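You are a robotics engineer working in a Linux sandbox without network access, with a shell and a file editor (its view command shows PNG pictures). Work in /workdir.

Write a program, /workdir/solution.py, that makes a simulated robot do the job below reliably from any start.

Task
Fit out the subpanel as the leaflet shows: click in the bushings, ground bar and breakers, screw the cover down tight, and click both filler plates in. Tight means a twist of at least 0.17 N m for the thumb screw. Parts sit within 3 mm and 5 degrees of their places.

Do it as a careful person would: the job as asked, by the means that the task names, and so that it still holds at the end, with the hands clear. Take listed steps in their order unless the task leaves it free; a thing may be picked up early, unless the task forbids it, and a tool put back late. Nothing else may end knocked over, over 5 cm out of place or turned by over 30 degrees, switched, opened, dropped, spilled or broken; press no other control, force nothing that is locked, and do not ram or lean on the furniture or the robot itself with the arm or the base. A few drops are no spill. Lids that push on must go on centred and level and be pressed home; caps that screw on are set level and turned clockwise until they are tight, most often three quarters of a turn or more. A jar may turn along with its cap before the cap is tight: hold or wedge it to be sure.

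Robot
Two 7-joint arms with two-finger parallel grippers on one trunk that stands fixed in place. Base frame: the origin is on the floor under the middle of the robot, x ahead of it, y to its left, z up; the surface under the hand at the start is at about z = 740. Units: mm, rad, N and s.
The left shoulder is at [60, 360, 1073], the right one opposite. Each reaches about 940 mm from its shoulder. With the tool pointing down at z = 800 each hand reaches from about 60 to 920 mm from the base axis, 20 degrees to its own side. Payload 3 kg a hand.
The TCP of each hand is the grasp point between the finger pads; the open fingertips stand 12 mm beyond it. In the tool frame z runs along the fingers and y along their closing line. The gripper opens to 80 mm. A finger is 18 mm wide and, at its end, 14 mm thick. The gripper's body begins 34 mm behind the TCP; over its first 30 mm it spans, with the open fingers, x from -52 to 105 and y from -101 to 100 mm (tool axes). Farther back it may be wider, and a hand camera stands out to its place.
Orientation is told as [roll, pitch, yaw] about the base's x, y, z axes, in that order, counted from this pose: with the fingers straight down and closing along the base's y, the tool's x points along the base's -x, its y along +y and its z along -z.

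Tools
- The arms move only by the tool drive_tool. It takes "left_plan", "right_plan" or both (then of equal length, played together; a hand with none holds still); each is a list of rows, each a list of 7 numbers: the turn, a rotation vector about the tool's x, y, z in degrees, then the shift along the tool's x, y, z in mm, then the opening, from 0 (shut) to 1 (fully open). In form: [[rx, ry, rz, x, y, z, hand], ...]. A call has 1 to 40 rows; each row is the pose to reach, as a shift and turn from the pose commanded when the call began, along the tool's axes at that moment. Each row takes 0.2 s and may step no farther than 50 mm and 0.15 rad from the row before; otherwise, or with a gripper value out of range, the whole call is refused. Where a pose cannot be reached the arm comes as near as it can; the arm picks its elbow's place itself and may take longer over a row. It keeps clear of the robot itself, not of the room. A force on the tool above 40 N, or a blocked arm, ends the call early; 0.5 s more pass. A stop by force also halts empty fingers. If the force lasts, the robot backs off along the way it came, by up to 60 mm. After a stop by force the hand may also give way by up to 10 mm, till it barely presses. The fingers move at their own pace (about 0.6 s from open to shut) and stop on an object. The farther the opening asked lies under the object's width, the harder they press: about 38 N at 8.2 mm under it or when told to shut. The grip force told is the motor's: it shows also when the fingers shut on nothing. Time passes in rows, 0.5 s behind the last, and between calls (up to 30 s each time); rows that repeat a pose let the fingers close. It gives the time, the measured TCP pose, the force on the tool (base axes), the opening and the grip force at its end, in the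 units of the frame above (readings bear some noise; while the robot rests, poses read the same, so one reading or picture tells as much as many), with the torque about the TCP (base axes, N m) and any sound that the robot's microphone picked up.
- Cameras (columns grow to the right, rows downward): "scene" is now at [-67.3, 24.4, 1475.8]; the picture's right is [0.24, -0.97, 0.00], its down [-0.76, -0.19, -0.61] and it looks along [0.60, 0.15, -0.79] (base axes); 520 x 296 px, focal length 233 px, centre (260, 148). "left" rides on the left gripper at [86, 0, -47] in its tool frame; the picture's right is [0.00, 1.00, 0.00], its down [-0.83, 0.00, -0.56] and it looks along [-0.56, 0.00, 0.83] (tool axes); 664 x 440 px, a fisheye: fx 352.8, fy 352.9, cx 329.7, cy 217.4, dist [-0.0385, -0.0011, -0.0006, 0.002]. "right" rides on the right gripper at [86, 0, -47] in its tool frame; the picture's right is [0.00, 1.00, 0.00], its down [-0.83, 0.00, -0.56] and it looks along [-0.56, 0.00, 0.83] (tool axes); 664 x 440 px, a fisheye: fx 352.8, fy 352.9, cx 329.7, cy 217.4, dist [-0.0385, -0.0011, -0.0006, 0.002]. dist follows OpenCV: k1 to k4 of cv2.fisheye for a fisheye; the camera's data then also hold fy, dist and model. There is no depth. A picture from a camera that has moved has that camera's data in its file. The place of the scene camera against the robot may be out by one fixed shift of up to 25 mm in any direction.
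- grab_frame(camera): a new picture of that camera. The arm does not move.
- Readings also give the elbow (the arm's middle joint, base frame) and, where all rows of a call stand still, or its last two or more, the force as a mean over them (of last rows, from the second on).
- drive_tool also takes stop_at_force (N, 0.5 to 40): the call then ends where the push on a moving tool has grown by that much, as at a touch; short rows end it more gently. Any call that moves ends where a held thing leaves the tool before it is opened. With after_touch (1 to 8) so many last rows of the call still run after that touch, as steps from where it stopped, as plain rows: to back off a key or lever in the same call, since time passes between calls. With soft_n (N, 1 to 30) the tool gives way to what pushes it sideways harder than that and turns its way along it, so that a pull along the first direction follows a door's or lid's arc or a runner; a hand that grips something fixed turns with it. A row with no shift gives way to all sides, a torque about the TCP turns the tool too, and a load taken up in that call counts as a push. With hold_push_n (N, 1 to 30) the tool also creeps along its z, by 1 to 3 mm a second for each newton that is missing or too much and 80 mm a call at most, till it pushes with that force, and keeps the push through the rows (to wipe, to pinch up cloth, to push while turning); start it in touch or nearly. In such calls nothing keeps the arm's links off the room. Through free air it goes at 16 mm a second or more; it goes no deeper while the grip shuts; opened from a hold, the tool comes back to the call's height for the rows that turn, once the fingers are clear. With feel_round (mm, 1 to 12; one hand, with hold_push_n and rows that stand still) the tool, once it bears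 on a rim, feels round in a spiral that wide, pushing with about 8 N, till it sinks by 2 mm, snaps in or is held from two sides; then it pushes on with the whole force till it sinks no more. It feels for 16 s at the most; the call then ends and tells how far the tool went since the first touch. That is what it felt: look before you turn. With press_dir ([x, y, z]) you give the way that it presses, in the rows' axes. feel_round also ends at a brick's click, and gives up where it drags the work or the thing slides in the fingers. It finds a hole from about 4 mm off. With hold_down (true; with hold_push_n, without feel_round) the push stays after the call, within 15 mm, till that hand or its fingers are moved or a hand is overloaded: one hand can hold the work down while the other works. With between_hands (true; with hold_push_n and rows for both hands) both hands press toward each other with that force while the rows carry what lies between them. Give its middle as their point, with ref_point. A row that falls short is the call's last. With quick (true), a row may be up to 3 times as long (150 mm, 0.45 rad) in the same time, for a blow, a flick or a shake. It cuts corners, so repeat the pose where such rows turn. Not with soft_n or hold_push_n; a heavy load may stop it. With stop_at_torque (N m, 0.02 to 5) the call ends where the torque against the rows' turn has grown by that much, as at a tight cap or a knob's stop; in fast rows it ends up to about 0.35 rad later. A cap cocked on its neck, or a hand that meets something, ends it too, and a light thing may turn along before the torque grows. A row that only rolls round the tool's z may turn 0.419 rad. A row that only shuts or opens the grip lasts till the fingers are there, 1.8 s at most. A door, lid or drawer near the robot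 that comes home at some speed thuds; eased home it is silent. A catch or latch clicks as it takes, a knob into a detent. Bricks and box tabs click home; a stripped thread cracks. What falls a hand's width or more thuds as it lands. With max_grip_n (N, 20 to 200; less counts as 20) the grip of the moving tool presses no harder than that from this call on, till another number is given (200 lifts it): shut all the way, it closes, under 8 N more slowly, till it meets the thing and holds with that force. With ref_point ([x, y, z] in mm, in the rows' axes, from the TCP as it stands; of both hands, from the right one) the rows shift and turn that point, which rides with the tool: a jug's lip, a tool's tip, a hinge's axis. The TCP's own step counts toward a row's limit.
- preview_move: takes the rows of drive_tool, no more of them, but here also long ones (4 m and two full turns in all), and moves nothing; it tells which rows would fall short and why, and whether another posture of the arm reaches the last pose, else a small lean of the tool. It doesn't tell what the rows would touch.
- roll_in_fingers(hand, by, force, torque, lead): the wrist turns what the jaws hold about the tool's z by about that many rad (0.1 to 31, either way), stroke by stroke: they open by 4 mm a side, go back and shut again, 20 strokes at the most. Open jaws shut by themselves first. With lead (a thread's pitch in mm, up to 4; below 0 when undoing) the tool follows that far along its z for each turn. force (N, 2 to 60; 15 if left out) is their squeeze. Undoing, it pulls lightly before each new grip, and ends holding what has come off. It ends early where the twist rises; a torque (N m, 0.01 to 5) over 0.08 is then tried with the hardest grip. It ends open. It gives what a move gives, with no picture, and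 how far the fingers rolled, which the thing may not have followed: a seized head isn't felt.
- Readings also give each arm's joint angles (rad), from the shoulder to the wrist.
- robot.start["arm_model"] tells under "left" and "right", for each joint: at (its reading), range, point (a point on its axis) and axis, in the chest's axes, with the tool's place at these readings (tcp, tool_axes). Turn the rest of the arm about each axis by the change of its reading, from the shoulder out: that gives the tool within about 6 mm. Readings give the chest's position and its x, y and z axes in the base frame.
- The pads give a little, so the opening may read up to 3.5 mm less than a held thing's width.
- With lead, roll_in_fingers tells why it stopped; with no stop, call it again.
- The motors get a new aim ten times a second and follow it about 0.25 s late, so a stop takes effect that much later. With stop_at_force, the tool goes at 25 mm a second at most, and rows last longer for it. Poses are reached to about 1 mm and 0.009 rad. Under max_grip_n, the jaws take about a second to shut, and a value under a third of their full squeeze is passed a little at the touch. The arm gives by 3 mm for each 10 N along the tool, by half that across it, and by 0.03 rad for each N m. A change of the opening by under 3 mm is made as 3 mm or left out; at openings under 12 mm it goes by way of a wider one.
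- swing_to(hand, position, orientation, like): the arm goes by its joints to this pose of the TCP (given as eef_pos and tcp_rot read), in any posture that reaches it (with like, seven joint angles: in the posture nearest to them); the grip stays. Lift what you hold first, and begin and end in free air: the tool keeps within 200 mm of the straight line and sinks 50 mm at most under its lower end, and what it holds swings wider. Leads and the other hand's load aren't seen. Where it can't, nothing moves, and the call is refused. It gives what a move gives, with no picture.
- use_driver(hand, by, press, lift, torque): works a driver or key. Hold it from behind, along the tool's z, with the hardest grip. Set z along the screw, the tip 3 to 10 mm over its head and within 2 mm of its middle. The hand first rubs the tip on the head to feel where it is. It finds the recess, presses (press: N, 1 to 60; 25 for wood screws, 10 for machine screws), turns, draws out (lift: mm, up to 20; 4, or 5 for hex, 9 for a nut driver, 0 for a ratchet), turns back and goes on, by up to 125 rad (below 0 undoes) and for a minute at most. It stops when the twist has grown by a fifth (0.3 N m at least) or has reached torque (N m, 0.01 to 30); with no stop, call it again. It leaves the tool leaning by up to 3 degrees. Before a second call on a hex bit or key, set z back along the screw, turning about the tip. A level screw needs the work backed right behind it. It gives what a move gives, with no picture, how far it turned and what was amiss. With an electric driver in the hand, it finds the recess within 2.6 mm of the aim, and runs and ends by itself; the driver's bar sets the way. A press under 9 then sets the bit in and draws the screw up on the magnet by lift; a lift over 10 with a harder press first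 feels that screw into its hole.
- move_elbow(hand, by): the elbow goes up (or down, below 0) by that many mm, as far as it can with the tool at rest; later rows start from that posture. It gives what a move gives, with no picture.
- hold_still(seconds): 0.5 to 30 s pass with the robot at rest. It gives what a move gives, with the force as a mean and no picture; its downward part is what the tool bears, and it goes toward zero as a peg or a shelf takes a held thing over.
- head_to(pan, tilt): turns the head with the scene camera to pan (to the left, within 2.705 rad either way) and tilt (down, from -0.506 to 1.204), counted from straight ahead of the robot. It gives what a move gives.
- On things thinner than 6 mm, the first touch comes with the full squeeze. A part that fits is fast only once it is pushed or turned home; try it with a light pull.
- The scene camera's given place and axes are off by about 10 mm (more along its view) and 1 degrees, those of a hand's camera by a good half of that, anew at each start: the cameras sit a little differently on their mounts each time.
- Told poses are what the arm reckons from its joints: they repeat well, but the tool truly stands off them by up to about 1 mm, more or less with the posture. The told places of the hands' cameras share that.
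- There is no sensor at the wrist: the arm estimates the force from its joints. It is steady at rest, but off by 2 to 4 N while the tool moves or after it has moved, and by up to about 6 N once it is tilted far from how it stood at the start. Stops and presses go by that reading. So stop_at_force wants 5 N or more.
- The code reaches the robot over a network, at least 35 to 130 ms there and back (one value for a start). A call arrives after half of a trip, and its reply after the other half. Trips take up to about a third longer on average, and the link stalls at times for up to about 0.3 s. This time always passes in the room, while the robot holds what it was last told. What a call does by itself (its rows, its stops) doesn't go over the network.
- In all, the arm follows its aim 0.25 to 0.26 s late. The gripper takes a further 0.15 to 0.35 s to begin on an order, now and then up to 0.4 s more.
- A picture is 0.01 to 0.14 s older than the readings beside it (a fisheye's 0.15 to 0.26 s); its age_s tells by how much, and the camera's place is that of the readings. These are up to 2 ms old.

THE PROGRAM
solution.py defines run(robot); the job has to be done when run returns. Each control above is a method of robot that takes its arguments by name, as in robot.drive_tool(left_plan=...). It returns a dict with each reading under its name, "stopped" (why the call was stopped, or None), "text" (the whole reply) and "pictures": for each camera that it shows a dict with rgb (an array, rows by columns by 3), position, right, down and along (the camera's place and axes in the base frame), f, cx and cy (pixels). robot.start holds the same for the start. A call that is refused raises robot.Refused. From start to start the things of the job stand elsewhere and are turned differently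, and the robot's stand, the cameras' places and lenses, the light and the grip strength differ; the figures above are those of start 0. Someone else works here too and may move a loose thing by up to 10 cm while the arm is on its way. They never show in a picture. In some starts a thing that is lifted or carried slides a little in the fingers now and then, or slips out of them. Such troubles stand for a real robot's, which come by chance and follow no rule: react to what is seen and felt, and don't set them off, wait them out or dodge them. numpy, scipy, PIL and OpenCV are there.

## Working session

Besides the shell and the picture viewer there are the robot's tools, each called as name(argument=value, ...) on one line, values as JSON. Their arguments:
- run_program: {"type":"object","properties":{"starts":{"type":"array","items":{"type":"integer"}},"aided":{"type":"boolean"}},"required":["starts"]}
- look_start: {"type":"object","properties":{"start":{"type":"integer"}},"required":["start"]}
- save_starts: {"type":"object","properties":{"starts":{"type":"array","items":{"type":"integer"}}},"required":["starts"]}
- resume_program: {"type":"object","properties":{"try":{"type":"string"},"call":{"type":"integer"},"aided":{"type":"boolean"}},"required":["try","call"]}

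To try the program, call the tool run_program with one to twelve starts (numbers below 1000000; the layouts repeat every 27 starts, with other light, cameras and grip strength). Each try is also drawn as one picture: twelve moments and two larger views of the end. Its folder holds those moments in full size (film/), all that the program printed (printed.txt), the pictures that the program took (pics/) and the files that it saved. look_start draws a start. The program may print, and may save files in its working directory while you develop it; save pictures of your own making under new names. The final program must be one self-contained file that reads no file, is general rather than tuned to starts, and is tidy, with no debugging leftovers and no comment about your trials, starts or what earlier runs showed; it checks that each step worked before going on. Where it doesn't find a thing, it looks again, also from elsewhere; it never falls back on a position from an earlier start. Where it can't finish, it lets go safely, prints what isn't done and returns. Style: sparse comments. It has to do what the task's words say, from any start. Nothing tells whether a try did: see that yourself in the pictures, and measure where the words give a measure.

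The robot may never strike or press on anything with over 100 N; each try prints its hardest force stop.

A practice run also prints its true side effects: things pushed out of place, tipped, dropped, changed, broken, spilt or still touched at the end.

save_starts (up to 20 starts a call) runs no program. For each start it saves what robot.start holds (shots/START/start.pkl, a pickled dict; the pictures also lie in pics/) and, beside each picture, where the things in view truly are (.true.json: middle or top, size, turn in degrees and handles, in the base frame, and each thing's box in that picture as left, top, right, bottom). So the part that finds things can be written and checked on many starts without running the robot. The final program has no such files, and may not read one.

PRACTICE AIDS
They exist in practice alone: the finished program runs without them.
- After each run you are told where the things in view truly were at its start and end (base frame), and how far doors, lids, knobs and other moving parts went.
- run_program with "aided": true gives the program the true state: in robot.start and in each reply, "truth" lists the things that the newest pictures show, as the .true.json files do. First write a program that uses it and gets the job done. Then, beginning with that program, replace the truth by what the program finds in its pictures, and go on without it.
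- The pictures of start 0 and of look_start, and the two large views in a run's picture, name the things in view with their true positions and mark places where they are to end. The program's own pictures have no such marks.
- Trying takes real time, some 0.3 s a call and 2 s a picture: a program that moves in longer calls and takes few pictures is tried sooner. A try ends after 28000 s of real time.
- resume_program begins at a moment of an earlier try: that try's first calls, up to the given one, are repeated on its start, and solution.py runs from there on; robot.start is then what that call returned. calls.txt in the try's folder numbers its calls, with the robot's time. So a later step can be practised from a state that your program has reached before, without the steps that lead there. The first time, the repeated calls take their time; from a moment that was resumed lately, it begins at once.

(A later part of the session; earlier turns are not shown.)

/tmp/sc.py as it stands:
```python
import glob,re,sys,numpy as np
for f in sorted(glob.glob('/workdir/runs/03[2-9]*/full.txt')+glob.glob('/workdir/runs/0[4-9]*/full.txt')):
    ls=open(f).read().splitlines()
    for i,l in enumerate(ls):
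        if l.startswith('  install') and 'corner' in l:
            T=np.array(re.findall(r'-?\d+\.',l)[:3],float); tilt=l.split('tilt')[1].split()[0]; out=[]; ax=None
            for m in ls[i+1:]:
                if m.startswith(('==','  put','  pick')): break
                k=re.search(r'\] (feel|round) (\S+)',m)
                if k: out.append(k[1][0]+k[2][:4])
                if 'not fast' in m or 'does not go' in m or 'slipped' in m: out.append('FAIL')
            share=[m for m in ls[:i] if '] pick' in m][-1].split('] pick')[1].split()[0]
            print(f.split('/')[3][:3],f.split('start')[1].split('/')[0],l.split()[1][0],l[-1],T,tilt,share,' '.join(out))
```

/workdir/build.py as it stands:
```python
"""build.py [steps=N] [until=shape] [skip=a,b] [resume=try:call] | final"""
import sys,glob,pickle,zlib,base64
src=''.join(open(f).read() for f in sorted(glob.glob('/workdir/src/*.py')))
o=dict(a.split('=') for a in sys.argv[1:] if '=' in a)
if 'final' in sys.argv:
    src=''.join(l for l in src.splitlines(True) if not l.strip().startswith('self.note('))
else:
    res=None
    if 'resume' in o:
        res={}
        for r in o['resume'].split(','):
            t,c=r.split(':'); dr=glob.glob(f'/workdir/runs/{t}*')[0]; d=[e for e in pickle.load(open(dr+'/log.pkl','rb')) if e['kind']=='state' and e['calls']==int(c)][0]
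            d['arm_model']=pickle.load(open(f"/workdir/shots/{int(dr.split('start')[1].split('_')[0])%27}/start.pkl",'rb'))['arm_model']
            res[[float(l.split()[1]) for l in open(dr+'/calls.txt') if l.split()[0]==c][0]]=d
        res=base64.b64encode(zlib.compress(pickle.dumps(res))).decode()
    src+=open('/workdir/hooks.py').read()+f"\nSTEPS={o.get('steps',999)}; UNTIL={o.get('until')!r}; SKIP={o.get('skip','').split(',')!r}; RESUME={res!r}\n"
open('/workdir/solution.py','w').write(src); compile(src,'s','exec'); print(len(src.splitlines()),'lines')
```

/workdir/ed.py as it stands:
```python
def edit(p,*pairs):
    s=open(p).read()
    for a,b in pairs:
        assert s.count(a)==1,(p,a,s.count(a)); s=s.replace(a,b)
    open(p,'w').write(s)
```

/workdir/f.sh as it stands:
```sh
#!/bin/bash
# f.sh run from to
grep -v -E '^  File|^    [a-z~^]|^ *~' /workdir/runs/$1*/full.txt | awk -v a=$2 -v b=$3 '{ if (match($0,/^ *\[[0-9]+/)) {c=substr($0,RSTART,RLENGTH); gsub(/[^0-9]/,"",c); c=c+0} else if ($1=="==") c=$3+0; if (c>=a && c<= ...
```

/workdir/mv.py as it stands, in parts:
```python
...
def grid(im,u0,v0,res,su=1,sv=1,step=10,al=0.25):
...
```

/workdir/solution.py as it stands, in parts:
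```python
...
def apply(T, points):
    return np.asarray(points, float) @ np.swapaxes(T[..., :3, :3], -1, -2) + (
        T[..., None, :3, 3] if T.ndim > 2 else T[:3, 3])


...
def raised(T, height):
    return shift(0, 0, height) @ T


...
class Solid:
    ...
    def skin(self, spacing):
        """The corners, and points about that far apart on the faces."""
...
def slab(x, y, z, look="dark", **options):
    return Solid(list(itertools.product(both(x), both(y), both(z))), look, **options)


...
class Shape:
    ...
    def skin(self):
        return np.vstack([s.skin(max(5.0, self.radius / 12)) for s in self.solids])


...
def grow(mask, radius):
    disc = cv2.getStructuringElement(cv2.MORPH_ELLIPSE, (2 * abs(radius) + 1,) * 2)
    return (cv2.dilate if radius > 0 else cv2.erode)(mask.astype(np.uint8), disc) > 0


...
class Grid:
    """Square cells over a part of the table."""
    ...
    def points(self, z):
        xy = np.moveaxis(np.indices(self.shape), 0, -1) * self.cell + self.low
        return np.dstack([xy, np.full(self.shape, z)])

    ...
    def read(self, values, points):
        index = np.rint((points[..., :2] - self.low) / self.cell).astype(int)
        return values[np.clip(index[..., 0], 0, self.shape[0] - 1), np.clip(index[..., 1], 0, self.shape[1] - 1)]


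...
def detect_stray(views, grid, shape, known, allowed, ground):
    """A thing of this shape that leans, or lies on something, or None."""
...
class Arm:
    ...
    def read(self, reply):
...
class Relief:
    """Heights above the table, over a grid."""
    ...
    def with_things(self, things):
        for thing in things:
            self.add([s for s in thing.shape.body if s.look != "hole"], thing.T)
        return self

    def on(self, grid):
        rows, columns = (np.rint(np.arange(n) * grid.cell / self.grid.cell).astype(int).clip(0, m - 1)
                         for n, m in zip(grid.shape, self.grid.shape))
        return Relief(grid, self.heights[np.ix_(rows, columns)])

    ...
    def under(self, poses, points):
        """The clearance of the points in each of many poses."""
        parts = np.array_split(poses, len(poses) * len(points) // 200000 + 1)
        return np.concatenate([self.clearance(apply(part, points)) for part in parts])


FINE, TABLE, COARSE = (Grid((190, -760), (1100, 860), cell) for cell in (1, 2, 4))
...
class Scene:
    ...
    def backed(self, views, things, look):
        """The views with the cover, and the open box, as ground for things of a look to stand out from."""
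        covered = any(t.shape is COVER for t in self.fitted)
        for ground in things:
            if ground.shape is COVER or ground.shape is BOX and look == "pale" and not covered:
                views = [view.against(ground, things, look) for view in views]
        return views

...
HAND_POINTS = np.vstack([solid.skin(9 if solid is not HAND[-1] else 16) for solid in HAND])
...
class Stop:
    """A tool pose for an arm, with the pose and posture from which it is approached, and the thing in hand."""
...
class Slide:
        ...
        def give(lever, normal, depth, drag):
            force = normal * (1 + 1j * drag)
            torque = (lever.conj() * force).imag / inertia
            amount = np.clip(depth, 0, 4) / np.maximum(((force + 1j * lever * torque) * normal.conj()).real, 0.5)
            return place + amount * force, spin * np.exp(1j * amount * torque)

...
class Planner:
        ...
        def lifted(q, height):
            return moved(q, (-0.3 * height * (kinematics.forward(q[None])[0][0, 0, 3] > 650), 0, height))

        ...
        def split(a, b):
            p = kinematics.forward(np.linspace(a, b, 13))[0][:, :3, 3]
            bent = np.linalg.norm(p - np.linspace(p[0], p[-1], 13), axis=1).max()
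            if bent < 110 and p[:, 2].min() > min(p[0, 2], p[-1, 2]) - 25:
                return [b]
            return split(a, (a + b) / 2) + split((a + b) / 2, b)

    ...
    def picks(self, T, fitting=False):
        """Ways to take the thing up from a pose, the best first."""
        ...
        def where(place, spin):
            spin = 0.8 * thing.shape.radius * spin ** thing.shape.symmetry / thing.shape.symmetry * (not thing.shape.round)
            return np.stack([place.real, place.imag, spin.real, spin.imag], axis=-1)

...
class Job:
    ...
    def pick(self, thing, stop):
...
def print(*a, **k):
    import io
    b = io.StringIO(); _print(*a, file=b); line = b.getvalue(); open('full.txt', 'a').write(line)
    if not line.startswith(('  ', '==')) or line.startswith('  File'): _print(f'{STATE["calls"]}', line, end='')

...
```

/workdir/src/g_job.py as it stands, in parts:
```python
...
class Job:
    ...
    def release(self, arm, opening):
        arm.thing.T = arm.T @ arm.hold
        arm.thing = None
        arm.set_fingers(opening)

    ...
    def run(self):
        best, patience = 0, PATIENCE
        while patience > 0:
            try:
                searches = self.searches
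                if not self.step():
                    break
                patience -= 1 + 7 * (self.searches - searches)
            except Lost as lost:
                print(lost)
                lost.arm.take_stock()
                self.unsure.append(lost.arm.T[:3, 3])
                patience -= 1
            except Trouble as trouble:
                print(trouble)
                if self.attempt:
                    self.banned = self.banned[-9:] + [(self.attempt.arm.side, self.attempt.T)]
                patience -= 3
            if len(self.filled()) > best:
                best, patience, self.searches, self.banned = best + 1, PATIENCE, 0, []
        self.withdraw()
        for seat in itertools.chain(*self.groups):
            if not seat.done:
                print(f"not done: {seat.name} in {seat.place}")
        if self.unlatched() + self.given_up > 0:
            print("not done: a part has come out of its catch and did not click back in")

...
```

```bash
cd /workdir && python build.py
```

```text
2643 lines
```

run_program(starts=[131,132,133,134,135,154])

```text
start 131: the program ran to its end; ended at 2719 s after 1220 calls; force stops 3, the hardest at 44 N; side effects: none; picture: runs/040_start131/film.png
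truly, at the start (base frame, mm): panel cover middle [620.0, 487.0, 759.0], turned -109.0 degrees; cable bushing middle [872.0, -239.0, 751.0], turned 69.0 degrees; cable bushing middle [771.0, 112.0, 751.0], turned 63.0 degrees; cable bushing middle [567.0, -315.0, 751.0], turned 42.0 degrees; cable bushing middle [465.0, -72.0, 751.0], turned -151.0 degrees; ground bar middle [772.0, 252.0, 745.0], turned 170.0 degrees; fifty amp breaker middle [634.0, -254.0, 773.0], turned -84.0 degrees; thirty amp breaker middle [455.0, 20.0, 759.0], turned 9.0 degrees; twenty amp breaker middle [747.0, -180.0, 749.0], turned 117.0 degrees; ground fault breaker middle [579.0, -427.0, 749.0], turned -143.0 degrees; fifteen amp breaker middle [379.0, -237.0, 749.0], turned -129.0 degrees; twenty amp breaker middle [668.0, -353.0, 749.0], turned -127.0 degrees; ground fault breaker middle [491.0, -195.0, 749.0], turned 92.0 degrees; fifteen amp breaker middle [630.0, -175.0, 773.0], turned -96.0 degrees; thumb screw middle [532.0, -119.0, 755.0], turned -166.0 degrees; thumb screw middle [779.0, -94.0, 752.0], turned 93.0 degrees
truly, at the end (base frame, mm): panel cover middle [590.0, 130.0, 820.0], turned -90.0 degrees; fifty amp breaker middle [590.0, 225.0, 799.0], turned -90.0 degrees; thirty amp breaker middle [590.0, 187.0, 799.0], turned -90.0 degrees; twenty amp breaker middle [590.0, 101.0, 799.0], turned -90.0 degrees; ground fault breaker middle [590.0, 140.0, 799.0], turned -90.0 degrees; fifteen amp breaker middle [590.0, 64.0, 799.0], turned -90.0 degrees; twenty amp breaker middle [590.0, 158.0, 799.0], turned -89.0 degrees; ground fault breaker middle [590.0, 83.0, 799.0], turned -90.0 degrees; fifteen amp breaker middle [590.0, 120.0, 799.0], turned -90.0 degrees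; thumb screw middle [673.0, -13.0, 813.0], turned -158.0 degrees; thumb screw middle [673.0, 273.0, 813.0], turned -51.0 degrees; thumb screw middle [507.0, -13.0, 813.0], turned -7.0 degrees; thumb screw middle [507.0, 273.0, 813.0], turned 117.0 degrees; filler plate middle [590.0, 26.0, 816.0], turned 90.0 degrees; filler plate middle [590.0, 45.0, 816.0], turned -90.0 degrees
173 the bushing slipped out of the left hand
412 the orange double breaker slipped out of the right hand
737 the yellow breaker slipped out of the left hand
1220 END call 1220 t 2719.1 wall 2228 caught 15 MB 586

start 132: the program ran to its end; ended at 2720 s after 1192 calls; force stops 1, the hardest at 51 N; side effects: none; picture: runs/040_start132/film.png
truly, at the start (base frame, mm): panel cover middle [510.0, 492.0, 759.0], turned 143.0 degrees; cable bushing middle [663.0, -260.0, 751.0], turned -178.0 degrees; cable bushing middle [741.0, -212.0, 751.0], turned -17.0 degrees; cable bushing middle [492.0, -120.0, 751.0], turned -44.0 degrees; ground bar middle [751.0, 122.0, 745.0], turned -9.0 degrees; fifty amp breaker middle [666.0, -410.0, 759.0], turned 139.0 degrees; thirty amp breaker middle [607.0, -187.0, 759.0], turned 109.0 degrees; twenty amp breaker middle [430.0, -337.0, 749.0], turned 10.0 degrees; ground fault breaker middle [528.0, -444.0, 749.0], turned -68.0 degrees; fifteen amp breaker middle [446.0, -244.0, 749.0], turned -72.0 degrees; twenty amp breaker middle [743.0, -108.0, 749.0], turned 24.0 degrees; ground fault breaker middle [448.0, -32.0, 749.0], turned -64.0 degrees; fifteen amp breaker middle [558.0, -276.0, 749.0], turned 100.0 degrees; thumb screw middle [743.0, 58.0, 755.0], turned -156.0 degrees; thumb screw middle [641.0, -330.0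, 755.0], turned -26.0 degrees; thumb screw middle [763.0, -243.0, 755.0], turned -76.0 degrees
truly, at the end (base frame, mm): panel cover middle [590.0, 80.0, 820.0], turned -90.0 degrees; fifty amp breaker middle [590.0, 175.0, 799.0], turned -90.0 degrees; thirty amp breaker middle [590.0, 137.0, 799.0], turned -90.0 degrees; twenty amp breaker middle [590.0, 109.0, 799.0], turned -90.0 degrees; ground fault breaker middle [590.0, 89.0, 799.0], turned -90.0 degrees; fifteen amp breaker middle [590.0, 14.0, 799.0], turned -90.0 degrees; twenty amp breaker middle [590.0, 52.0, 799.0], turned -90.0 degrees; ground fault breaker middle [590.0, 32.0, 799.0], turned -90.0 degrees; fifteen amp breaker middle [590.0, 70.0, 799.0], turned -90.0 degrees; thumb screw middle [673.0, 223.0, 813.0], turned 119.0 degrees; thumb screw middle [507.0, -63.0, 813.0], turned -7.0 degrees; thumb screw middle [507.0, 223.0, 813.0], turned 77.0 degrees; thumb screw middle [673.0, -63.0, 813.0], turned -75.0 degrees; filler plate middle [590.0, -24.0, 816.0], turned -90.0 degrees; filler plate middle [590.0, -5.0, 816.0], turned -90.0 degrees
1103 the left hand met something on its way to the filler plate
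1191 END call 1191 t 2719.7 wall 2172 caught 15 MB 580

start 133: the program ran to its end; ended at 2940 s after 1283 calls; force stops 0; side effects: none; picture: runs/040_start133/film.png
truly, at the start (base frame, mm): panel cover middle [456.0, 501.0, 759.0], turned 124.0 degrees; cable bushing middle [817.0, 86.0, 751.0], turned 151.0 degrees; cable bushing middle [445.0, -289.0, 751.0], turned -57.0 degrees; cable bushing middle [899.0, -136.0, 751.0], turned -30.0 degrees; cable bushing middle [449.0, -219.0, 751.0], turned 153.0 degrees; ground bar middle [773.0, 236.0, 745.0], turned 98.0 degrees; fifty amp breaker middle [543.0, -164.0, 759.0], turned -56.0 degrees; thirty amp breaker middle [333.0, -214.0, 759.0], turned 0.0 degrees; twenty amp breaker middle [574.0, -254.0, 749.0], turned 36.0 degrees; ground fault breaker middle [737.0, 18.0, 749.0], turned 103.0 degrees; fifteen amp breaker middle [603.0, -395.0, 749.0], turned 144.0 degrees; twenty amp breaker middle [388.0, -45.0, 749.0], turned 72.0 degrees; ground fault breaker middle [533.0, -80.0, 749.0], turned -30.0 degrees; fifteen amp breaker middle [659.0, -198.0, 749.0], turned -93.0 degrees; thumb screw middle [780.0, -367.0, 755.0], turned -8.0 degrees; thumb screw middle [914.0, -226.0, 755.0], turned -68.0 degrees
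truly, at the end (base frame, mm): panel cover middle [590.0, 131.0, 820.0], turned -90.0 degrees; fifty amp breaker middle [590.0, 225.0, 799.0], turned -90.0 degrees; thirty amp breaker middle [590.0, 187.0, 799.0], turned -90.0 degrees; twenty amp breaker middle [590.0, 158.0, 799.0], turned -90.0 degrees; ground fault breaker middle [590.0, 82.0, 799.0], turned -90.0 degrees; fifteen amp breaker middle [590.0, 64.0, 799.0], turned -90.0 degrees; twenty amp breaker middle [590.0, 101.0, 799.0], turned -90.0 degrees; ground fault breaker middle [590.0, 139.0, 799.0], turned -90.0 degrees; fifteen amp breaker middle [590.0, 121.0, 799.0], turned -90.0 degrees; thumb screw middle [507.0, 273.0, 813.0], turned -20.0 degrees; thumb screw middle [673.0, 273.0, 813.0], turned 73.0 degrees; thumb screw middle [507.0, -13.0, 813.0], turned 84.0 degrees; thumb screw middle [673.0, -13.0, 813.0], turned -44.0 degrees; filler plate middle [590.0, 45.0, 816.0], turned 90.0 degrees; filler plate middle [590.0, 26.0, 816.0], turned -90.0 degrees
1283 END call 1283 t 2939.8 wall 2403 caught 15 MB 596

start 134: the program ran to its end; ended at 2731 s after 1253 calls; force stops 2, the hardest at 44 N; side effects: none; picture: runs/040_start134/film.png
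truly, at the start (base frame, mm): panel cover middle [480.0, 478.0, 759.0], turned -130.0 degrees; cable bushing middle [597.0, -72.0, 751.0], turned 171.0 degrees; cable bushing middle [854.0, -182.0, 751.0], turned -40.0 degrees; cable bushing middle [663.0, -62.0, 751.0], turned -128.0 degrees; cable bushing middle [858.0, -345.0, 751.0], turned -65.0 degrees; ground bar middle [746.0, 287.0, 745.0], turned 11.0 degrees; fifty amp breaker middle [689.0, -206.0, 759.0], turned -166.0 degrees; thirty amp breaker middle [437.0, 47.0, 759.0], turned -26.0 degrees; twenty amp breaker middle [734.0, -360.0, 749.0], turned -157.0 degrees; ground fault breaker middle [808.0, 38.0, 749.0], turned -160.0 degrees; fifteen amp breaker middle [761.0, -67.0, 749.0], turned 168.0 degrees; twenty amp breaker middle [607.0, -401.0, 749.0], turned 5.0 degrees; ground fault breaker middle [304.0, -106.0, 749.0], turned -145.0 degrees; fifteen amp breaker middle [479.0, -87.0, 749.0], turned 59.0 degrees; thumb screw middle [613.0, -126.0, 755.0], turned 42.0 degrees; thumb screw middle [800.0, -175.0, 761.0], turned 160.0 degrees
truly, at the end (base frame, mm): panel cover middle [591.0, 129.0, 820.0], turned -90.0 degrees; fifty amp breaker middle [590.0, 225.0, 799.0], turned -90.0 degrees; thirty amp breaker middle [590.0, 187.0, 799.0], turned -90.0 degrees; twenty amp breaker middle [590.0, 159.0, 799.0], turned -90.0 degrees; ground fault breaker middle [590.0, 82.0, 799.0], turned -90.0 degrees; fifteen amp breaker middle [590.0, 64.0, 799.0], turned -90.0 degrees; twenty amp breaker middle [590.0, 102.0, 799.0], turned -90.0 degrees; ground fault breaker middle [590.0, 140.0, 799.0], turned -90.0 degrees; fifteen amp breaker middle [590.0, 120.0, 799.0], turned -90.0 degrees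; thumb screw middle [673.0, -13.0, 813.0], turned 120.0 degrees; thumb screw middle [507.0, 273.0, 813.0], turned 148.0 degrees; thumb screw middle [507.0, -13.0, 813.0], turned -54.0 degrees; thumb screw middle [673.0, 273.0, 813.0], turned -147.0 degrees; filler plate middle [591.0, 44.0, 816.0], turned -90.0 degrees; filler plate middle [591.0, 25.0, 816.0], turned 90.0 degrees
384 the green double breaker slipped out of the left hand
634 the blue breaker slipped out of the right hand
1253 END call 1253 t 2730.9 wall 2220 caught 15 MB 576

start 135: the program ran to its end; ended at 3055 s after 1364 calls; force stops 1, the hardest at 40 N; side effects: none; picture: runs/040_start135/film.png
truly, at the start (base frame, mm): panel cover middle [539.0, 694.0, 759.0], turned 22.0 degrees; cable bushing middle [748.0, 91.0, 751.0], turned 8.0 degrees; cable bushing middle [762.0, 145.0, 751.0], turned 167.0 degrees; cable bushing middle [686.0, -183.0, 751.0], turned 13.0 degrees; cable bushing middle [433.0, -74.0, 751.0], turned 151.0 degrees; ground bar middle [730.0, 415.0, 745.0], turned -106.0 degrees; fifty amp breaker middle [676.0, -119.0, 773.0], turned -89.0 degrees; thirty amp breaker middle [563.0, 73.0, 759.0], turned 25.0 degrees; twenty amp breaker middle [334.0, -27.0, 749.0], turned -174.0 degrees; ground fault breaker middle [605.0, -41.0, 749.0], turned 18.0 degrees; fifteen amp breaker middle [745.0, -13.0, 749.0], turned 87.0 degrees; twenty amp breaker middle [467.0, -238.0, 749.0], turned -43.0 degrees; ground fault breaker middle [517.0, -66.0, 749.0], turned -123.0 degrees; fifteen amp breaker middle [448.0, 53.0, 749.0], turned -20.0 degrees; thumb screw middle [589.0, -185.0, 755.0], turned -5.0 degrees; thumb screw middle [758.0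, -232.0, 755.0], turned -165.0 degrees
truly, at the end (base frame, mm): panel cover middle [590.0, 280.0, 820.0], turned -90.0 degrees; fifty amp breaker middle [590.0, 375.0, 799.0], turned -89.0 degrees; thirty amp breaker middle [590.0, 337.0, 799.0], turned -90.0 degrees; twenty amp breaker middle [590.0, 252.0, 799.0], turned -90.0 degrees; ground fault breaker middle [590.0, 233.0, 799.0], turned -90.0 degrees; fifteen amp breaker middle [590.0, 270.0, 799.0], turned -90.0 degrees; twenty amp breaker middle [590.0, 308.0, 799.0], turned -90.0 degrees; ground fault breaker middle [590.0, 289.0, 799.0], turned -90.0 degrees; fifteen amp breaker middle [590.0, 214.0, 799.0], turned -90.0 degrees; thumb screw middle [507.0, 137.0, 813.0], turned 123.0 degrees; thumb screw middle [673.0, 137.0, 813.0], turned -111.0 degrees; thumb screw middle [507.0, 423.0, 813.0], turned 133.0 degrees; thumb screw middle [673.0, 423.0, 813.0], turned 61.0 degrees; filler plate middle [590.0, 176.0, 816.0], turned -90.0 degrees; filler plate middle [590.0, 195.0, 816.0], turned 90.0 degrees
293 the ground bar slipped out of the left hand
490 the red breaker slipped out of the left hand
1364 END call 1364 t 3054.5 wall 2525 caught 15 MB 608

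start 154: the program ran to its end; ended at 2814 s after 1202 calls; force stops 1, the hardest at 40 N; side effects: none; picture: runs/040_start154/film.png
truly, at the start (base frame, mm): panel cover middle [565.0, 431.0, 759.0], turned 138.0 degrees; cable bushing middle [502.0, -221.0, 751.0], turned 55.0 degrees; cable bushing middle [820.0, -293.0, 751.0], turned 79.0 degrees; cable bushing middle [933.0, -247.0, 751.0], turned 172.0 degrees; cable bushing middle [713.0, -431.0, 751.0], turned -130.0 degrees; ground bar middle [793.0, 236.0, 748.0], turned -80.0 degrees; fifty amp breaker middle [607.0, -356.0, 759.0], turned 36.0 degrees; thirty amp breaker middle [433.0, -130.0, 759.0], turned 170.0 degrees; twenty amp breaker middle [587.0, -510.0, 749.0], turned 13.0 degrees; ground fault breaker middle [668.0, -203.0, 749.0], turned -71.0 degrees; fifteen amp breaker middle [726.0, -503.0, 749.0], turned 110.0 degrees; twenty amp breaker middle [490.0, -336.0, 749.0], turned -170.0 degrees; ground fault breaker middle [778.0, -168.0, 749.0], turned 114.0 degrees; fifteen amp breaker middle [711.0, -267.0, 749.0], turned 109.0 degrees; thumb screw middle [906.0, -342.0, 755.0], turned -11.0 degrees; thumb screw middle [615.0, -143.0, 755.0], turned 23.0 degrees
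truly, at the end (base frame, mm): panel cover middle [640.0, 30.0, 820.0], turned -90.0 degrees; fifty amp breaker middle [640.0, 125.0, 799.0], turned -90.0 degrees; thirty amp breaker middle [640.0, 87.0, 799.0], turned -90.0 degrees; twenty amp breaker middle [640.0, 2.0, 799.0], turned -90.0 degrees; ground fault breaker middle [640.0, -18.0, 799.0], turned -90.0 degrees; fifteen amp breaker middle [640.0, 21.0, 799.0], turned -90.0 degrees; twenty amp breaker middle [640.0, 58.0, 799.0], turned -90.0 degrees; ground fault breaker middle [640.0, 40.0, 799.0], turned -90.0 degrees; fifteen amp breaker middle [640.0, -36.0, 799.0], turned -90.0 degrees; thumb screw middle [723.0, -113.0, 813.0], turned -71.0 degrees; thumb screw middle [557.0, -113.0, 813.0], turned 127.0 degrees; thumb screw middle [557.0, 173.0, 813.0], turned -102.0 degrees; thumb screw middle [723.0, 173.0, 813.0], turned -22.0 degrees; filler plate middle [641.0, -75.0, 816.0], turned 90.0 degrees; filler plate middle [641.0, -56.0, 816.0], turned -90.0 degrees
823 the thumb screw is not where it was
903 the thumb screw slipped out of the right hand
1202 END call 1202 t 2814.1 wall 2297 caught 15 MB 586
```

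```bash
cd /workdir && cp -r src keep/src_040 && for r in 131 132 134 135 154; do echo "--- $r"; grep -B3 -A2 "passed its limit" runs/040_start$r/full.txt | cut -c1-140 | grep -v "^--"; done; echo; grep -c "heard: pop" runs/040*/full.txt; ./f.sh 040_start132 1090 1135 150; python /tmp/sc.py | grep "^040"
```

```text
--- 131
   [717|71] press (20, False) [30.7  1.4 86.3]
   [718|71] press (28, False) [30.7  1.3 86.2]
      [719] drive_tool heard: snap 
      [719] drive_tool stopped in row 12 (left hand): the force on the tool passed its limit at 43 N (the readings are from after the stop) 
   [719|71] press (36, True) [31.2 -0.5 81.3]
== call 724 t=1289 wall=1093 yellow breaker
   [977|85] pick 0.91 [-0.5  0.7  0. ] [0.  0.  0.6]
  install  right [508. 275. 833.] tilt 0 w 24 corner 4
   [991|85] feel 8.1 [-0.   0.1  8.1] [0. 0. 0.]
      [992] drive_tool stopped in row 2 (right hand): the force on the tool passed its limit at 40 N (the readings are from after the stop) 
   [992|85] round 1.7 [ 0.7 -0.2  1.7] [0. 0. 0.]
      [1006] roll_in_fingers stopped: the twist at the wrist rose to the torque asked for [507.2 273.  832.1]
   [1123|88] press (12, False) [85.9  0.  99.1]
   [1124|88] press (20, False) [86.2  0.  99.1]
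   [1125|88] press (28, False) [86.8  0.5 99.3]
      [1126] drive_tool stopped in row 13 (right hand): the force on the tool passed its limit at 44 N (the readings are from after the stop
   [1126|88] press (36, False) [87.2  1.5 99.1]
   [1134|88] touch -0.7 [66.1  9.6 92.8]
--- 132
   [428|43] press (12, False) [-57.8   0.4  81.8]
   [429|43] press (20, False) [-58.1   0.5  81.8]
      [430] drive_tool heard: snap 
      [430] drive_tool stopped in row 10 (right hand): the force on the tool passed its limit at 51 N (the readings are from after the stop)
   [430|43] press (28, True) [-57.6  -0.2  80.7]
== call 435 t=775 wall=724 red breaker
--- 134
   [364|40] press (12, False) [-95.4   1.2  82. ]
   [365|40] press (20, False) [-95.6   1.3  81.7]
      [366] drive_tool heard: snap 
      [366] drive_tool stopped in row 9 (right hand): the force on the tool passed its limit at 43 N (the readings are from after the stop) 
   [366|40] press (28, True) [-94.9   0.6  80.7]
== call 371 t=656 wall=647 green double breaker
   [445|49] press (12, False) [-57.2   0.5  81.8]
   [446|49] press (20, False) [-57.4   0.7  81.6]
      [447] drive_tool heard: snap 
      [447] drive_tool stopped in row 9 (right hand): the force on the tool passed its limit at 44 N (the readings are from after the stop) 
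   [447|49] press (28, True) [-56.9   0.4  80.6]
== call 452 t=800 wall=754 red breaker
--- 135
== call 527 t=981 wall=870 red breaker
  pick red breaker left [368. 189. 794.] tilt 0 w 42 
   [533|59] pick 0.92 [-0.   0.3  0. ] [ 0.  -0.  -0.4]
      [536] drive_tool stopped in row 1 (left hand): the force on the tool passed its limit at 40 N (the readings are from after the stop) 
  install  left [590. 306. 820.] tilt 0 w 42 slot 5
   [547|59] feel 1.2 [ 0.8 -0.4  1.2] [0. 0. 0.]
--- 154
      [137] drive_tool stopped in row 2 (right hand): it sank and bears again, or is held from two sides 
   [137|33] round 0.9 [ 1.3 -1.8  0.9] [0. 0. 0.]
      [145] drive_tool heard: snap 
      [145] drive_tool stopped in row 1 (right hand): the force on the tool passed its limit at 40 N (the readings are from after the stop) 
   [145|33] touch -0.1 [30.  73.1 39.4]
   [146|33] press (12, True) [29.7 72.7 38.6]

runs/040_start131/full.txt:1
runs/040_start132/full.txt:2
runs/040_start133/full.txt:0
runs/040_start134/full.txt:1
runs/040_start135/full.txt:2
runs/040_start154/full.txt:1
== call 1094 t=2527 wall=1992 filler plate
  push filler plate left [609. 264. 767.] tilt 24 w 0.0 (np.int64(24), array([70.5, 14.5,  0. ]))
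   [1100|69] pick 0.67 [ 0.7 -0.4  0. ] [ 0.  0. -0.]
   [1103|69] met [ 0.  -0.9  1.2] [ 3.6  0.6 -8.4] [-0.2 -0.1 -0. ]
the left hand met something on its way to the filler plate
   [1120|74] look [] [647.9 262.1 750.8] [0. 0. 0.]
== call 1120 t=2585 wall=2049 filler plate
  push filler plate left [567. 272. 765.] tilt 27 w 0.0 (np.int64(80), array([87.5,  9.7,  0. ]))
   [1124|75] pick 0.72 [ 0.1 -0.7  0. ] [ 0.   0.  -0.3]
   [1127|75] pushed None [ 2.2  0.4 -1.1] [-0.3  0.1  0.2]
040 131 r 3 [673. -14. 834.] 0 1.0 f1.6
040 131 r 4 [508. 275. 833.] 0 0.91 f8.1 r1.7
040 131 r 2 [508. -13. 831.] 7 0.97 f1.51
040 131 l 1 [677. 278. 828.] 67 0.93 f1.33
040 132 r 2 [508. -64. 834.] 0 0.97 f6.7 r1.8
040 132 r 3 [674. -64. 834.] 0 1.0 f6.2 r1.6
040 132 l 1 [674. 224. 833.] 0 0.91 f1.7
040 132 l 4 [507. 224. 831.] 0 0.84 f1.77
040 133 r 4 [506. 273. 833.] 0 1.0 f6.6 r1.5
040 133 r 2 [507. -14. 832.] 0 1.0 f1.9
040 133 r 3 [673. -14. 833.] 0 1.0 f1.2
040 133 r 1 [672. 273. 830.] 29 0.91 f6.6 r1.7
040 134 r 3 [673. -13. 834.] 0 1.0 f1.9
040 134 l 2 [507. -13. 834.] 0 0.94 f6.8 r1.7
040 134 r 4 [507. 275. 833.] 0 1.0 f1.0
040 134 l 1 [674. 274. 830.] 22 0.8 f1.6
040 135 r 3 [673. 135. 834.] 0 1.0 f7.7 r3.3
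040 135 r 2 [507. 136. 833.] 0 0.94 f8.8 r1.3
040 135 l 1 [677. 424. 833.] 22 0.93 f1.91
040 135 l 4 [510. 425. 836.] 29 0.81 f2.2
040 154 r 4 [558. 175. 834.] 0 1.0 f6.2 r1.4
040 154 r 3 [ 724. -113.  834.] 0 0.91 f6.6 r1.2
040 154 l 1 [723. 175. 831.] 0 1.0 f5.46 r0.26
040 154 l 2 [ 557. -113.  831.] 0 1.0 f6.01 r0.81
```

```bash
cd /workdir && for r in 131 132 134 135 154; do echo "--- $r"; grep -B3 -A5 "heard: pop" runs/040_start$r/full.txt | cut -c1-120 | grep -v "^--\|sank and"; done; grep -c "heard: pop" runs/03[89]*/full.txt | cut -d/ -f2,3 | tr '\n' ' '
```

```text
--- 131
  pick filler plate right [751. -61. 760.] tilt 0 w 24 
   [1093|88] pick 0.82 [-0.   1.4  0. ] [ 0.  0. -0.]
  install  right [591.  42. 826.] tilt 0 w 24 slot 11
      [1108] drive_tool heard: pop 
   [1108|88] feel 3.2 [-0.2 -0.6  3.2] [0. 0. 0.]
   [1109|88] round 3.0 [ 0.3 -0.6  3. ] [0. 0. 0.]
   [1110|88] round 3.0 [ 1.4 -1.2  3. ] [0. 0. 0.]
--- 132
   [587|52] pick 0.97 [-0.8  0.  -0. ] [-0.   0.   0.4]
  install  right [591.  68. 820.] tilt 0 w 42 slot 7
   [601|52] feel 5.8 [0.4 0.  5.8] [0. 0. 0.]
      [602] drive_tool heard: pop 
   [602|52] round 1.4 [-1.7  0.1  1.4] [0. 0. 0.]
   [603|52] press (12, False) [ 9.7  0.1 81.9]
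   [604|52] press (20, False) [ 9.7  0.1 81.9]
      [605] drive_tool heard: pop, snap 
   [605|52] press (28, True) [10.8 -0.5 80.7]
   [615|52] touch 0.2 [ 9.1  9.  93.7]
   [616|52] press (12, False) [ 9.4  9.  93.6]
   [617|52] press (20, False) [ 9.3  9.2 93.5]
   [618|52] press (28, False) [ 9.6  9.2 93.4]
--- 134
   [747|85] round 4.8 [0.5 1.2 4.8] [0. 0. 0.]
   [748|85] round 4.9 [-0.3  0.9  4.9] [0. 0. 0.]
      [749] drive_tool heard: pop 
   [749|85] press (12, False) [10.6  1.  85.1]
      [750] drive_tool heard: snap 
   [750|85] press (20, True) [11.5 -0.  84. ]
   [760|85] touch -0.2 [10.   9.1 93.3]
   [761|85] press (12, False) [10.   9.5 93.3]
--- 135
   [672|67] pick 0.91 [0.3 0.3 0. ] [-0.   0.  -0.4]
  install  left [590. 250. 820.] tilt 0 w 42 slot 8
   [686|67] feel 6.6 [1.2 0.  6.6] [0. 0. 0.]
      [687] drive_tool heard: pop 
   [687|67] round 6.3 [-1.7 -1.3  6.3] [0. 0. 0.]
      [688] drive_tool heard: pop 
   [688|67] round 6.4 [-1.4 -3.1  6.4] [0. 0. 0.]
   [689|67] press (12, False) [28.7 -2.5 86.5]
   [690|67] press (20, False) [28.9 -2.4 86.1]
      [691] drive_tool heard: snap 
--- 154
  pick green double breaker left [400.  40. 794.] tilt 0 w 42.0 
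   [347|41] pick 1.0 [ 1.  -0.1  0. ] [ 0.   0.  -0.3]
  install  left [640.  88. 821.] tilt 0 w 42.0 slot 3
      [362] drive_tool heard: pop 
   [362|41] feel 12.7 [ 0.5 -0.3 12.7] [0. 0. 0.]
      [363] drive_tool heard: snap 
   [363|41] round 1.2 [1.8 0.3 1.2] [0. 0. 0.]
   [364|41] press (12, True) [-55.3   0.5  81.7]
038_start117/full.txt:0 038_start119/full.txt:0 038_start120/full.txt:0 038_start122/full.txt:0 038_start123/full.txt:0 038_start124/full.txt:0 039_start125/full.txt:0 039_start126/full.txt:1 039_start127/full.txt:0 039_start128/full.txt:0 039_start129/full.txt:1 039_start130/full.txt:2 
```

```bash
cd /workdir && grep -h "heard" runs/*/full.txt runs/*/printed.txt | sed 's/.*heard/heard/' | sort | uniq -c | sort -rn | head -20; ./f.sh 040_start135 686 740 110 | grep -v "sank and"
```

```text
    733 heard: snap 
     90 heard: snap
     88 heard: pop 
     20 heard: pop
      9 heard: snap, pop 
      6 heard: thud 
      4 heard: thud
      4 heard: pop, pop
      3 heard: snap, snap 
      3 heard: snap']
      3 heard: pop, snap 
      2 heard: pop, pop 
      1 heard: thud [499.5 186.9 947.5]
      1 heard: thud [456.4 129.5 963.8]
      1 heard: thud [443.8 221.4 901.7]
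      1 heard: thud [413.6 105.3 922.9]
      1 heard: thud [412.  -44.1 938.7]
      1 heard: thud [406.8  88.8 973.2]
      1 heard: thud [399.6  95.3 939.9]
      1 heard: thud [384.7 105.9 899.7]
   [686|67] feel 6.6 [1.2 0.  6.6] [0. 0. 0.]
      [687] drive_tool heard: pop 
   [687|67] round 6.3 [-1.7 -1.3  6.3] [0. 0. 0.]
      [688] drive_tool heard: pop 
   [688|67] round 6.4 [-1.4 -3.1  6.4] [0. 0. 0.]
   [689|67] press (12, False) [28.7 -2.5 86.5]
   [690|67] press (20, False) [28.9 -2.4 86.1]
      [691] drive_tool heard: snap 
   [691|67] press (28, True) [29.3 -0.7 84.3]
   [701|67] touch -0.4 [28.2  9.5 93.1]
   [702|67] press (12, False) [28.5  9.5 93. ]
   [703|67] press (20, False) [28.4  9.8 93.1]
   [704|67] press (28, False) [28.5 10.3 93. ]
   [705|67] press (36, False) [28.  11.6 93.1]
      [712] drive_tool heard: snap 
   [713|67] touch -0.5 [ 9.7  9.2 93. ]
   [714|67] press (12, True) [ 9.7  9.4 93. ]
   [722|67] touch -0.4 [-9.5  9.8 93.1]
      [723] drive_tool heard: snap 
   [723|67] press (12, True) [-9.7  9.8 93.2]
== call 726 t=1347 wall=1137 yellow breaker
  pick yellow breaker right [593. -72. 755.] tilt 0 w 41 
   [732|68] pick 0.9 [ 0.   0.2 -0.6] [ 0.4  0.  -0. ]
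  put_down  right [349. 217. 755.] tilt 0 w 41 
```

```bash
cd /workdir && awk 'length>120 && !/self.note\(/ {print FILENAME":"FNR":"$0}' src/*.py | sed 's#src/##'
```

```text
b_models.py:148:    body = [slab(160, 100, (0, 10.5), "plain"), slab(121, 43, (0, 35), "plain"), slab(60, (-84, -66), (0, 24), "plain"), ears,
b_models.py:205:HAND = [Solid([(x * half, y * 101, z) for x in (-1, 1) for y in (-1, 1) for half, z in ((21, -34), (27, -60), (27, -110))],
c_vision.py:106:                details |= self.cover([s for s in thing.shape.solids if apply(thing.T, s.corners)[:, 2].max() > level], thing.T)
c_vision.py:518:        for mask, points, count in ((rim, edges, 30), *((grow(view.looks["toggle"] & ~other, -1), t, 10) for t in toggle)):
c_vision.py:544:            if len(best) < count and all(np.abs(apply(T - U, telling)).max() > limit * (1 + 2 * shape.round) for U in best):
c_vision.py:556:    _, bare, alike = votes(views, points, lambda view: (view.valid, view.looks["table"], view.looks[shape.look] & ~taken[view]))
d_arm.py:60:        plan = [[*(rotvec(T) / DEG).tolist(), *T[:3, 3].tolist(), float(np.clip(self.opening / 80, 0, 1))] for T in rows]
e_scene.py:105:        self.fixed = Relief(TABLE, large * np.clip(2 * behind + 12, np.where(sloping, 0, 95), np.where(sloping, 280, 110)))
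e_scene.py:164:        stray = detect_stray(self.backed(views, sure, shape.look), grid, shape, sure, TABLE.read(self.open, grid.points(0)),
f_plan.py:75:    bushings = [Seat(BUSHING.name, BUSHING, f"hole {k + 1}", shift(x, y, 4.5), spins) for k, (x, y) in enumerate(KNOCKOUTS)]
f_plan.py:178:                stick = (ways - 1j * lever * (lever.conj() * ways).imag / (inertia + np.abs(lever) ** 2)) * normal.conj()
f_plan.py:179:                place, spin = give(lever, normal, -distance, np.clip(stick.imag / np.maximum(stick.real, 1e-6), -friction, friction))
f_plan.py:208:            checks[2:2] = [(own, finger_points(max(0, round(opening - 4))), 0.2), (own, fingers, 0.2), (own, HAND_POINTS, 3)]
f_plan.py:229:                ok &= (np.linalg.norm((poses - T)[:, :3, 3], axis=1) > 25) | (np.linalg.norm(rotvec(inv(T) @ poses), axis=1) > 0.3)
f_plan.py:236:                                + 2 * np.clip(0.3 - np.abs(np.sin(low[:, 5])), 0, 1) + 3 * np.clip(low[:, 3] - 2.6, 0, 1), np.inf)
f_plan.py:246:                          for weight, mask, spread in ((1, grow(box, 12), 10), (1.5, beyond, 40), (0.15, cluttered, 15)))
f_plan.py:284:            ([lifted(arm.q, 100), lifted(middle + RANDOM.normal(0, 0.3, 7), 150), lifted(goal, 100)] for _ in range(40)))
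f_plan.py:312:        good = (poses[:, 2, 2] < -0.15) & (np.abs(poses[:, 2, 1]) < (0.45 if not shape.round or abs(T[2, 2]) > 0.9 else 0.1))
f_plan.py:387:                    body, tips = (apply(tool, points)[:, 2].min() for points in (HAND_CORNERS, finger_points(round(width))))
f_plan.py:390:                        found.append((awkwardness(tool) + 4 / body + (k > 0) + 3 * unsteady, raised(T, max(0, 2 - tips))))
f_plan.py:405:        cost = np.linalg.norm(places[:, :2] - (390, self.scene.box.T[1, 3] / 2), axis=1) / 250 + np.clip(70 - room, 0, 70) / 30
f_plan.py:427:                        return Stop(arm, T, raised(T, HOVER), postures[n], total[n] + strain[n], hold, width, width + PLAY + 3)
f_plan.py:442:            poses = poses[(self.reliefs[2].clearance(under) > -1) & (closed.clearance(under) > -1) & (under[..., 0].min(1) > 230)]
f_plan.py:490:                    there = [a.kinematics.refine(T[None], p[n:n + 1])[0] for a, T, p in ((arm, give, q), (other, grab, other_q))]
f_plan.py:500:        rated = [(pick.cost + rests[0][0], k) for k, pick in enumerate(picks[:400] if self.thing.shape is not SCREW else ())
f_plan.py:543:        return next((picks[k] for _, k in sorted(rated)[:5] if self.to_table(picks[k].arm, picks[k].hold, picks[k].width)), None)
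f_plan.py:563:        good = self.scene.fixed.clearance(np.dstack([between.real, between.imag, np.full(between.shape, TABLE_Z)])[:, 2:]) > -1
f_plan.py:564:        good[good] = self.reliefs[1].under(shift(0, 0, TABLE_Z) @ np.diag([1, 1, 0, 1]) @ moves[good] @ thing.T, thing.shape.skin[::4]) > -1
f_plan.py:585:            poses[:, :3, 3] = np.insert(rows[:, :2], 2, TABLE_Z + height, axis=1) - points[range(len(rows)), points[..., 2].argmin(1)]
f_plan.py:590:            good = (distance > 2.5) & (distance < 9) & np.any([arm.kinematics.may_reach(poses) for arm in self.arms], axis=0)
f_plan.py:611:                found.append(Stop(arm, starts[k], raised(starts[k], HOVER), q[k], total[k], opening=gaps[k], end=ends[k]))
f_plan.py:624:            spin = 0.8 * thing.shape.radius * spin ** thing.shape.symmetry / thing.shape.symmetry * (not thing.shape.round)
f_plan.py:629:        own = Relief(Grid(thing.middle - thing.shape.radius - 30, thing.middle + thing.shape.radius + 30, 1)).with_things([thing])
g_job.py:30:    BAR: Entry(15, 6.5, [(0, 0), (1.4, 0), (-1.4, 0), (0, -1.5), (2.8, -0.7), (-2.8, -0.7), (1.4, -1.5), (-1.4, -1.5)], 0),
g_job.py:440:        in_reach = [seat for seat in self.filled() if seat.shape in (NARROW, WIDE, FILLER) or seat.shape in TOPS and not covered]
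g_job.py:518:        elif group[0].name in self.scene.lacking() and (self.searches < 2 or all(t.name != group[0].name for t in self.scene.loose)):
```

```bash
cd /workdir && cat > /tmp/wrap.py <<'E'
import ast,glob,re
from ed import edit
dump=lambda: ast.dump(ast.parse(''.join(open(f).read() for f in sorted(glob.glob('/workdir/src/*.py')))))
before=dump()
def brk(path,start,at,indent=None,paren=None):
    ls=open(path).read().split('\n'); ks=[k for k,l in enumerate(ls) if len(l)>120 and start in l]; assert len(ks)==1,(start,ks); k=ks[0]; l=ls[k]
    if paren:
        i=l.index(paren)+len(paren); end=len(l)-(1 if l.endswith(':') else 0); l=l[:i]+'('+l[i:end]+')'+l[end:]
    i=l.index(at); st=[]
    for j,c in enumerate(l[:i]):
        if c in '([{': st.append(j)
        elif c in ')]}' and st: st.pop()
    n=indent if indent is not None else st[-1]+1 if st else len(l)-len(l.lstrip())
    ls[k:k+1]=[l[:i].rstrip(),' '*n+l[i:]]; open(path,'w').write('\n'.join(ls))
B,C,D,S,P,J=[f'src/{n}.py' for n in 'b_models c_vision d_arm e_scene f_plan g_job'.split()]
brk(B,'body = [slab(160','slab(60, (-84')
brk(B,'HAND = [','for half, z')
brk(C,'details |=','if apply(thing.T')
brk(C,'for mask, points','*((grow')
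brk(C,'if len(best) < count','for U in best')
brk(C,'_, bare, alike','lambda view')
brk(D,'plan = ','for T in rows')
brk(S,'self.fixed = Relief','np.where(sloping, 280')
edit(S,("""        stray = detect_stray(self.backed(views, sure, shape.look), grid, shape, sure, TABLE.read(self.open, grid.points(0)),
                             self.fixed.on(FINE).with_things(sure))""","""        stray = detect_stray(self.backed(views, sure, shape.look), grid, shape, sure,
                             TABLE.read(self.open, grid.points(0)), self.fixed.on(FINE).with_things(sure))"""))
brk(P,'bushings = ','for k, (x, y)')
brk(P,'stick = ','* normal.conj()',paren='stick = ')
brk(P,'place, spin = give(lever','np.clip(stick')
brk(P,'checks[2:2]','(own, HAND_POINTS')
brk(P,'ok &= (np.linalg','| (np.linalg',paren='ok &= ')
brk(P,'+ 2 * np.clip(0.3','+ 3 * np.clip(low',indent=32)
edit(P,("""                          for weight, mask, spread in ((1, grow(box, 12), 10), (1.5, beyond, 40), (0.15, cluttered, 15)))""",
"""                          for weight, mask, spread in ((1, grow(box, 12), 10), (1.5, beyond, 40),
                                                       (0.15, cluttered, 15)))"""))
brk(P,'([lifted(arm.q, 100)','for _ in range(40)')
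brk(P,'good = (poses[:, 2, 2]','& (np.abs',paren='good = ')
brk(P,'body, tips = ','for points in')
brk(P,'found.append((awk','raised(T, max')
brk(P,'cost = np.linalg.norm(places','+ np.clip(70',paren='cost = ')
brk(P,'return Stop(arm, T, raised','hold, width, width')
brk(P,'poses = poses[(self','& (under[...')
brk(P,'there = [a.kin','for a, T, p')
brk(P,'rated = [(pick.cost + rests[0][0], k) for k, pick in enumerate(picks[:400]','for k, pick')
brk(P,'return next((picks[k]','if self.to_table')
brk(P,'good = self.scene.fixed','np.dstack',indent=12)
brk(P,'good[good] = self.reliefs','thing.shape.skin[::4]')
brk(P,'poses[:, :3, 3] = np.insert','- points[range',paren='poses[:, :3, 3] = ')
brk(P,'good = (distance > 2.5)','& np.any',paren='good = ')
brk(P,'found.append(Stop(arm, starts','opening=')
brk(P,'spin = 0.8','* (not thing',paren='spin = ')
brk(P,'own = Relief(Grid(thing.middle','thing.middle + thing')
brk(J,'BAR: Entry','(1.4, -1.5), (-1.4')
brk(J,'in_reach = ','if seat.shape in')
brk(J,'elif group[0].name','self.searches < 2',indent=16)
print(dump()==before)
E
PYTHONPATH=/workdir python /tmp/wrap.py && python build.py final && awk 'length>120' solution.py; grep -n "#" solution.py | grep -v "# -----" | cut -c1-170
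```

```text
True
2575 lines
233:    rests: list = ()       # turns that lay it down in other ways than upright
235:    symmetry: int = 1      # like positions in a turn about z
236:    pinches: list = ()     # where jaws can close on it: middle, closing line and width
237:    marks: list = ()       # edges of colour on faces that look along z
238:    flips: list = ()       # turns that keep the outline, but move the badge
239:    badge: tuple = ()      # points, the way they face, and a measure of their colour
240:    body: list = ()        # its solids in more detail, beginning with the one that things may fall on
370:# The hand in its tool frame: body, the block behind it, camera, camera stalk and wrist.
1200:        # The leaflet leans back from its front edge; other things at the back are no taller than a carton.
1299:FAR = 850.0     # from a shoulder; what is pushed farther may be lost
1316:# The grasps that leave room for the fingers at each part's seat, with the width that they hold.
1326:# The grasps by which a second hand may take a part over.
1354:    name: str           # of the part that goes there
1357:    home: np.ndarray    # the part's pose there, in the box's frame
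1358:    ways: list = (np.eye(4),)   # poses in which it may be brought in, from home
1361:    tries: int = 0      # at making the thing in it fast
1389:    hold: np.ndarray = None     # the thing's pose in the tool's frame
1391:    opening: float = 0.0        # of the fingers, when clear of the thing
1393:    end: np.ndarray = None      # of a push
2041:IN_THE_PADS = [1, 3, 5]     # a held thing can only turn about the closing line and slide along the pads
2044:# How each part goes in: the height over its seat at which it is still free, the height under which it has
2045:# entered, the places to try in the box's frame, and how far to feel round from each.
2057:# Where fingertips press each part home, and their gap. On a breaker one finger bears, clear of its controls.
2065:PATIENCE = 40       # steps in which one more part has to be fitted; troubles and searches count for more
2072:        self.attempt = None     # the stop that is being tried
2073:        self.banned = []        # sides and tool poses that have led to trouble
2074:        self.unsure = []        # places to look at again
2076:        self.given_up = 0       # catches that would not take again
```

```bash
cd /workdir && python - <<'E'
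from ed import edit
edit('src/g_job.py',
("""            except Trouble as trouble:
                print(trouble)
                if self.attempt:""","""            except self.mishaps as trouble:
                print(trouble)
                if self.attempt:"""),
("""                arm.thing = None
            except Trouble as trouble:""","""                arm.thing = None
            except self.mishaps as trouble:"""),
("""        self.attempt = None     # the stop""","""        self.mishaps = (Trouble, robot.Refused, ValueError)
        self.attempt = None     # the stop"""))
E
python build.py
```

```text
2679 lines
```

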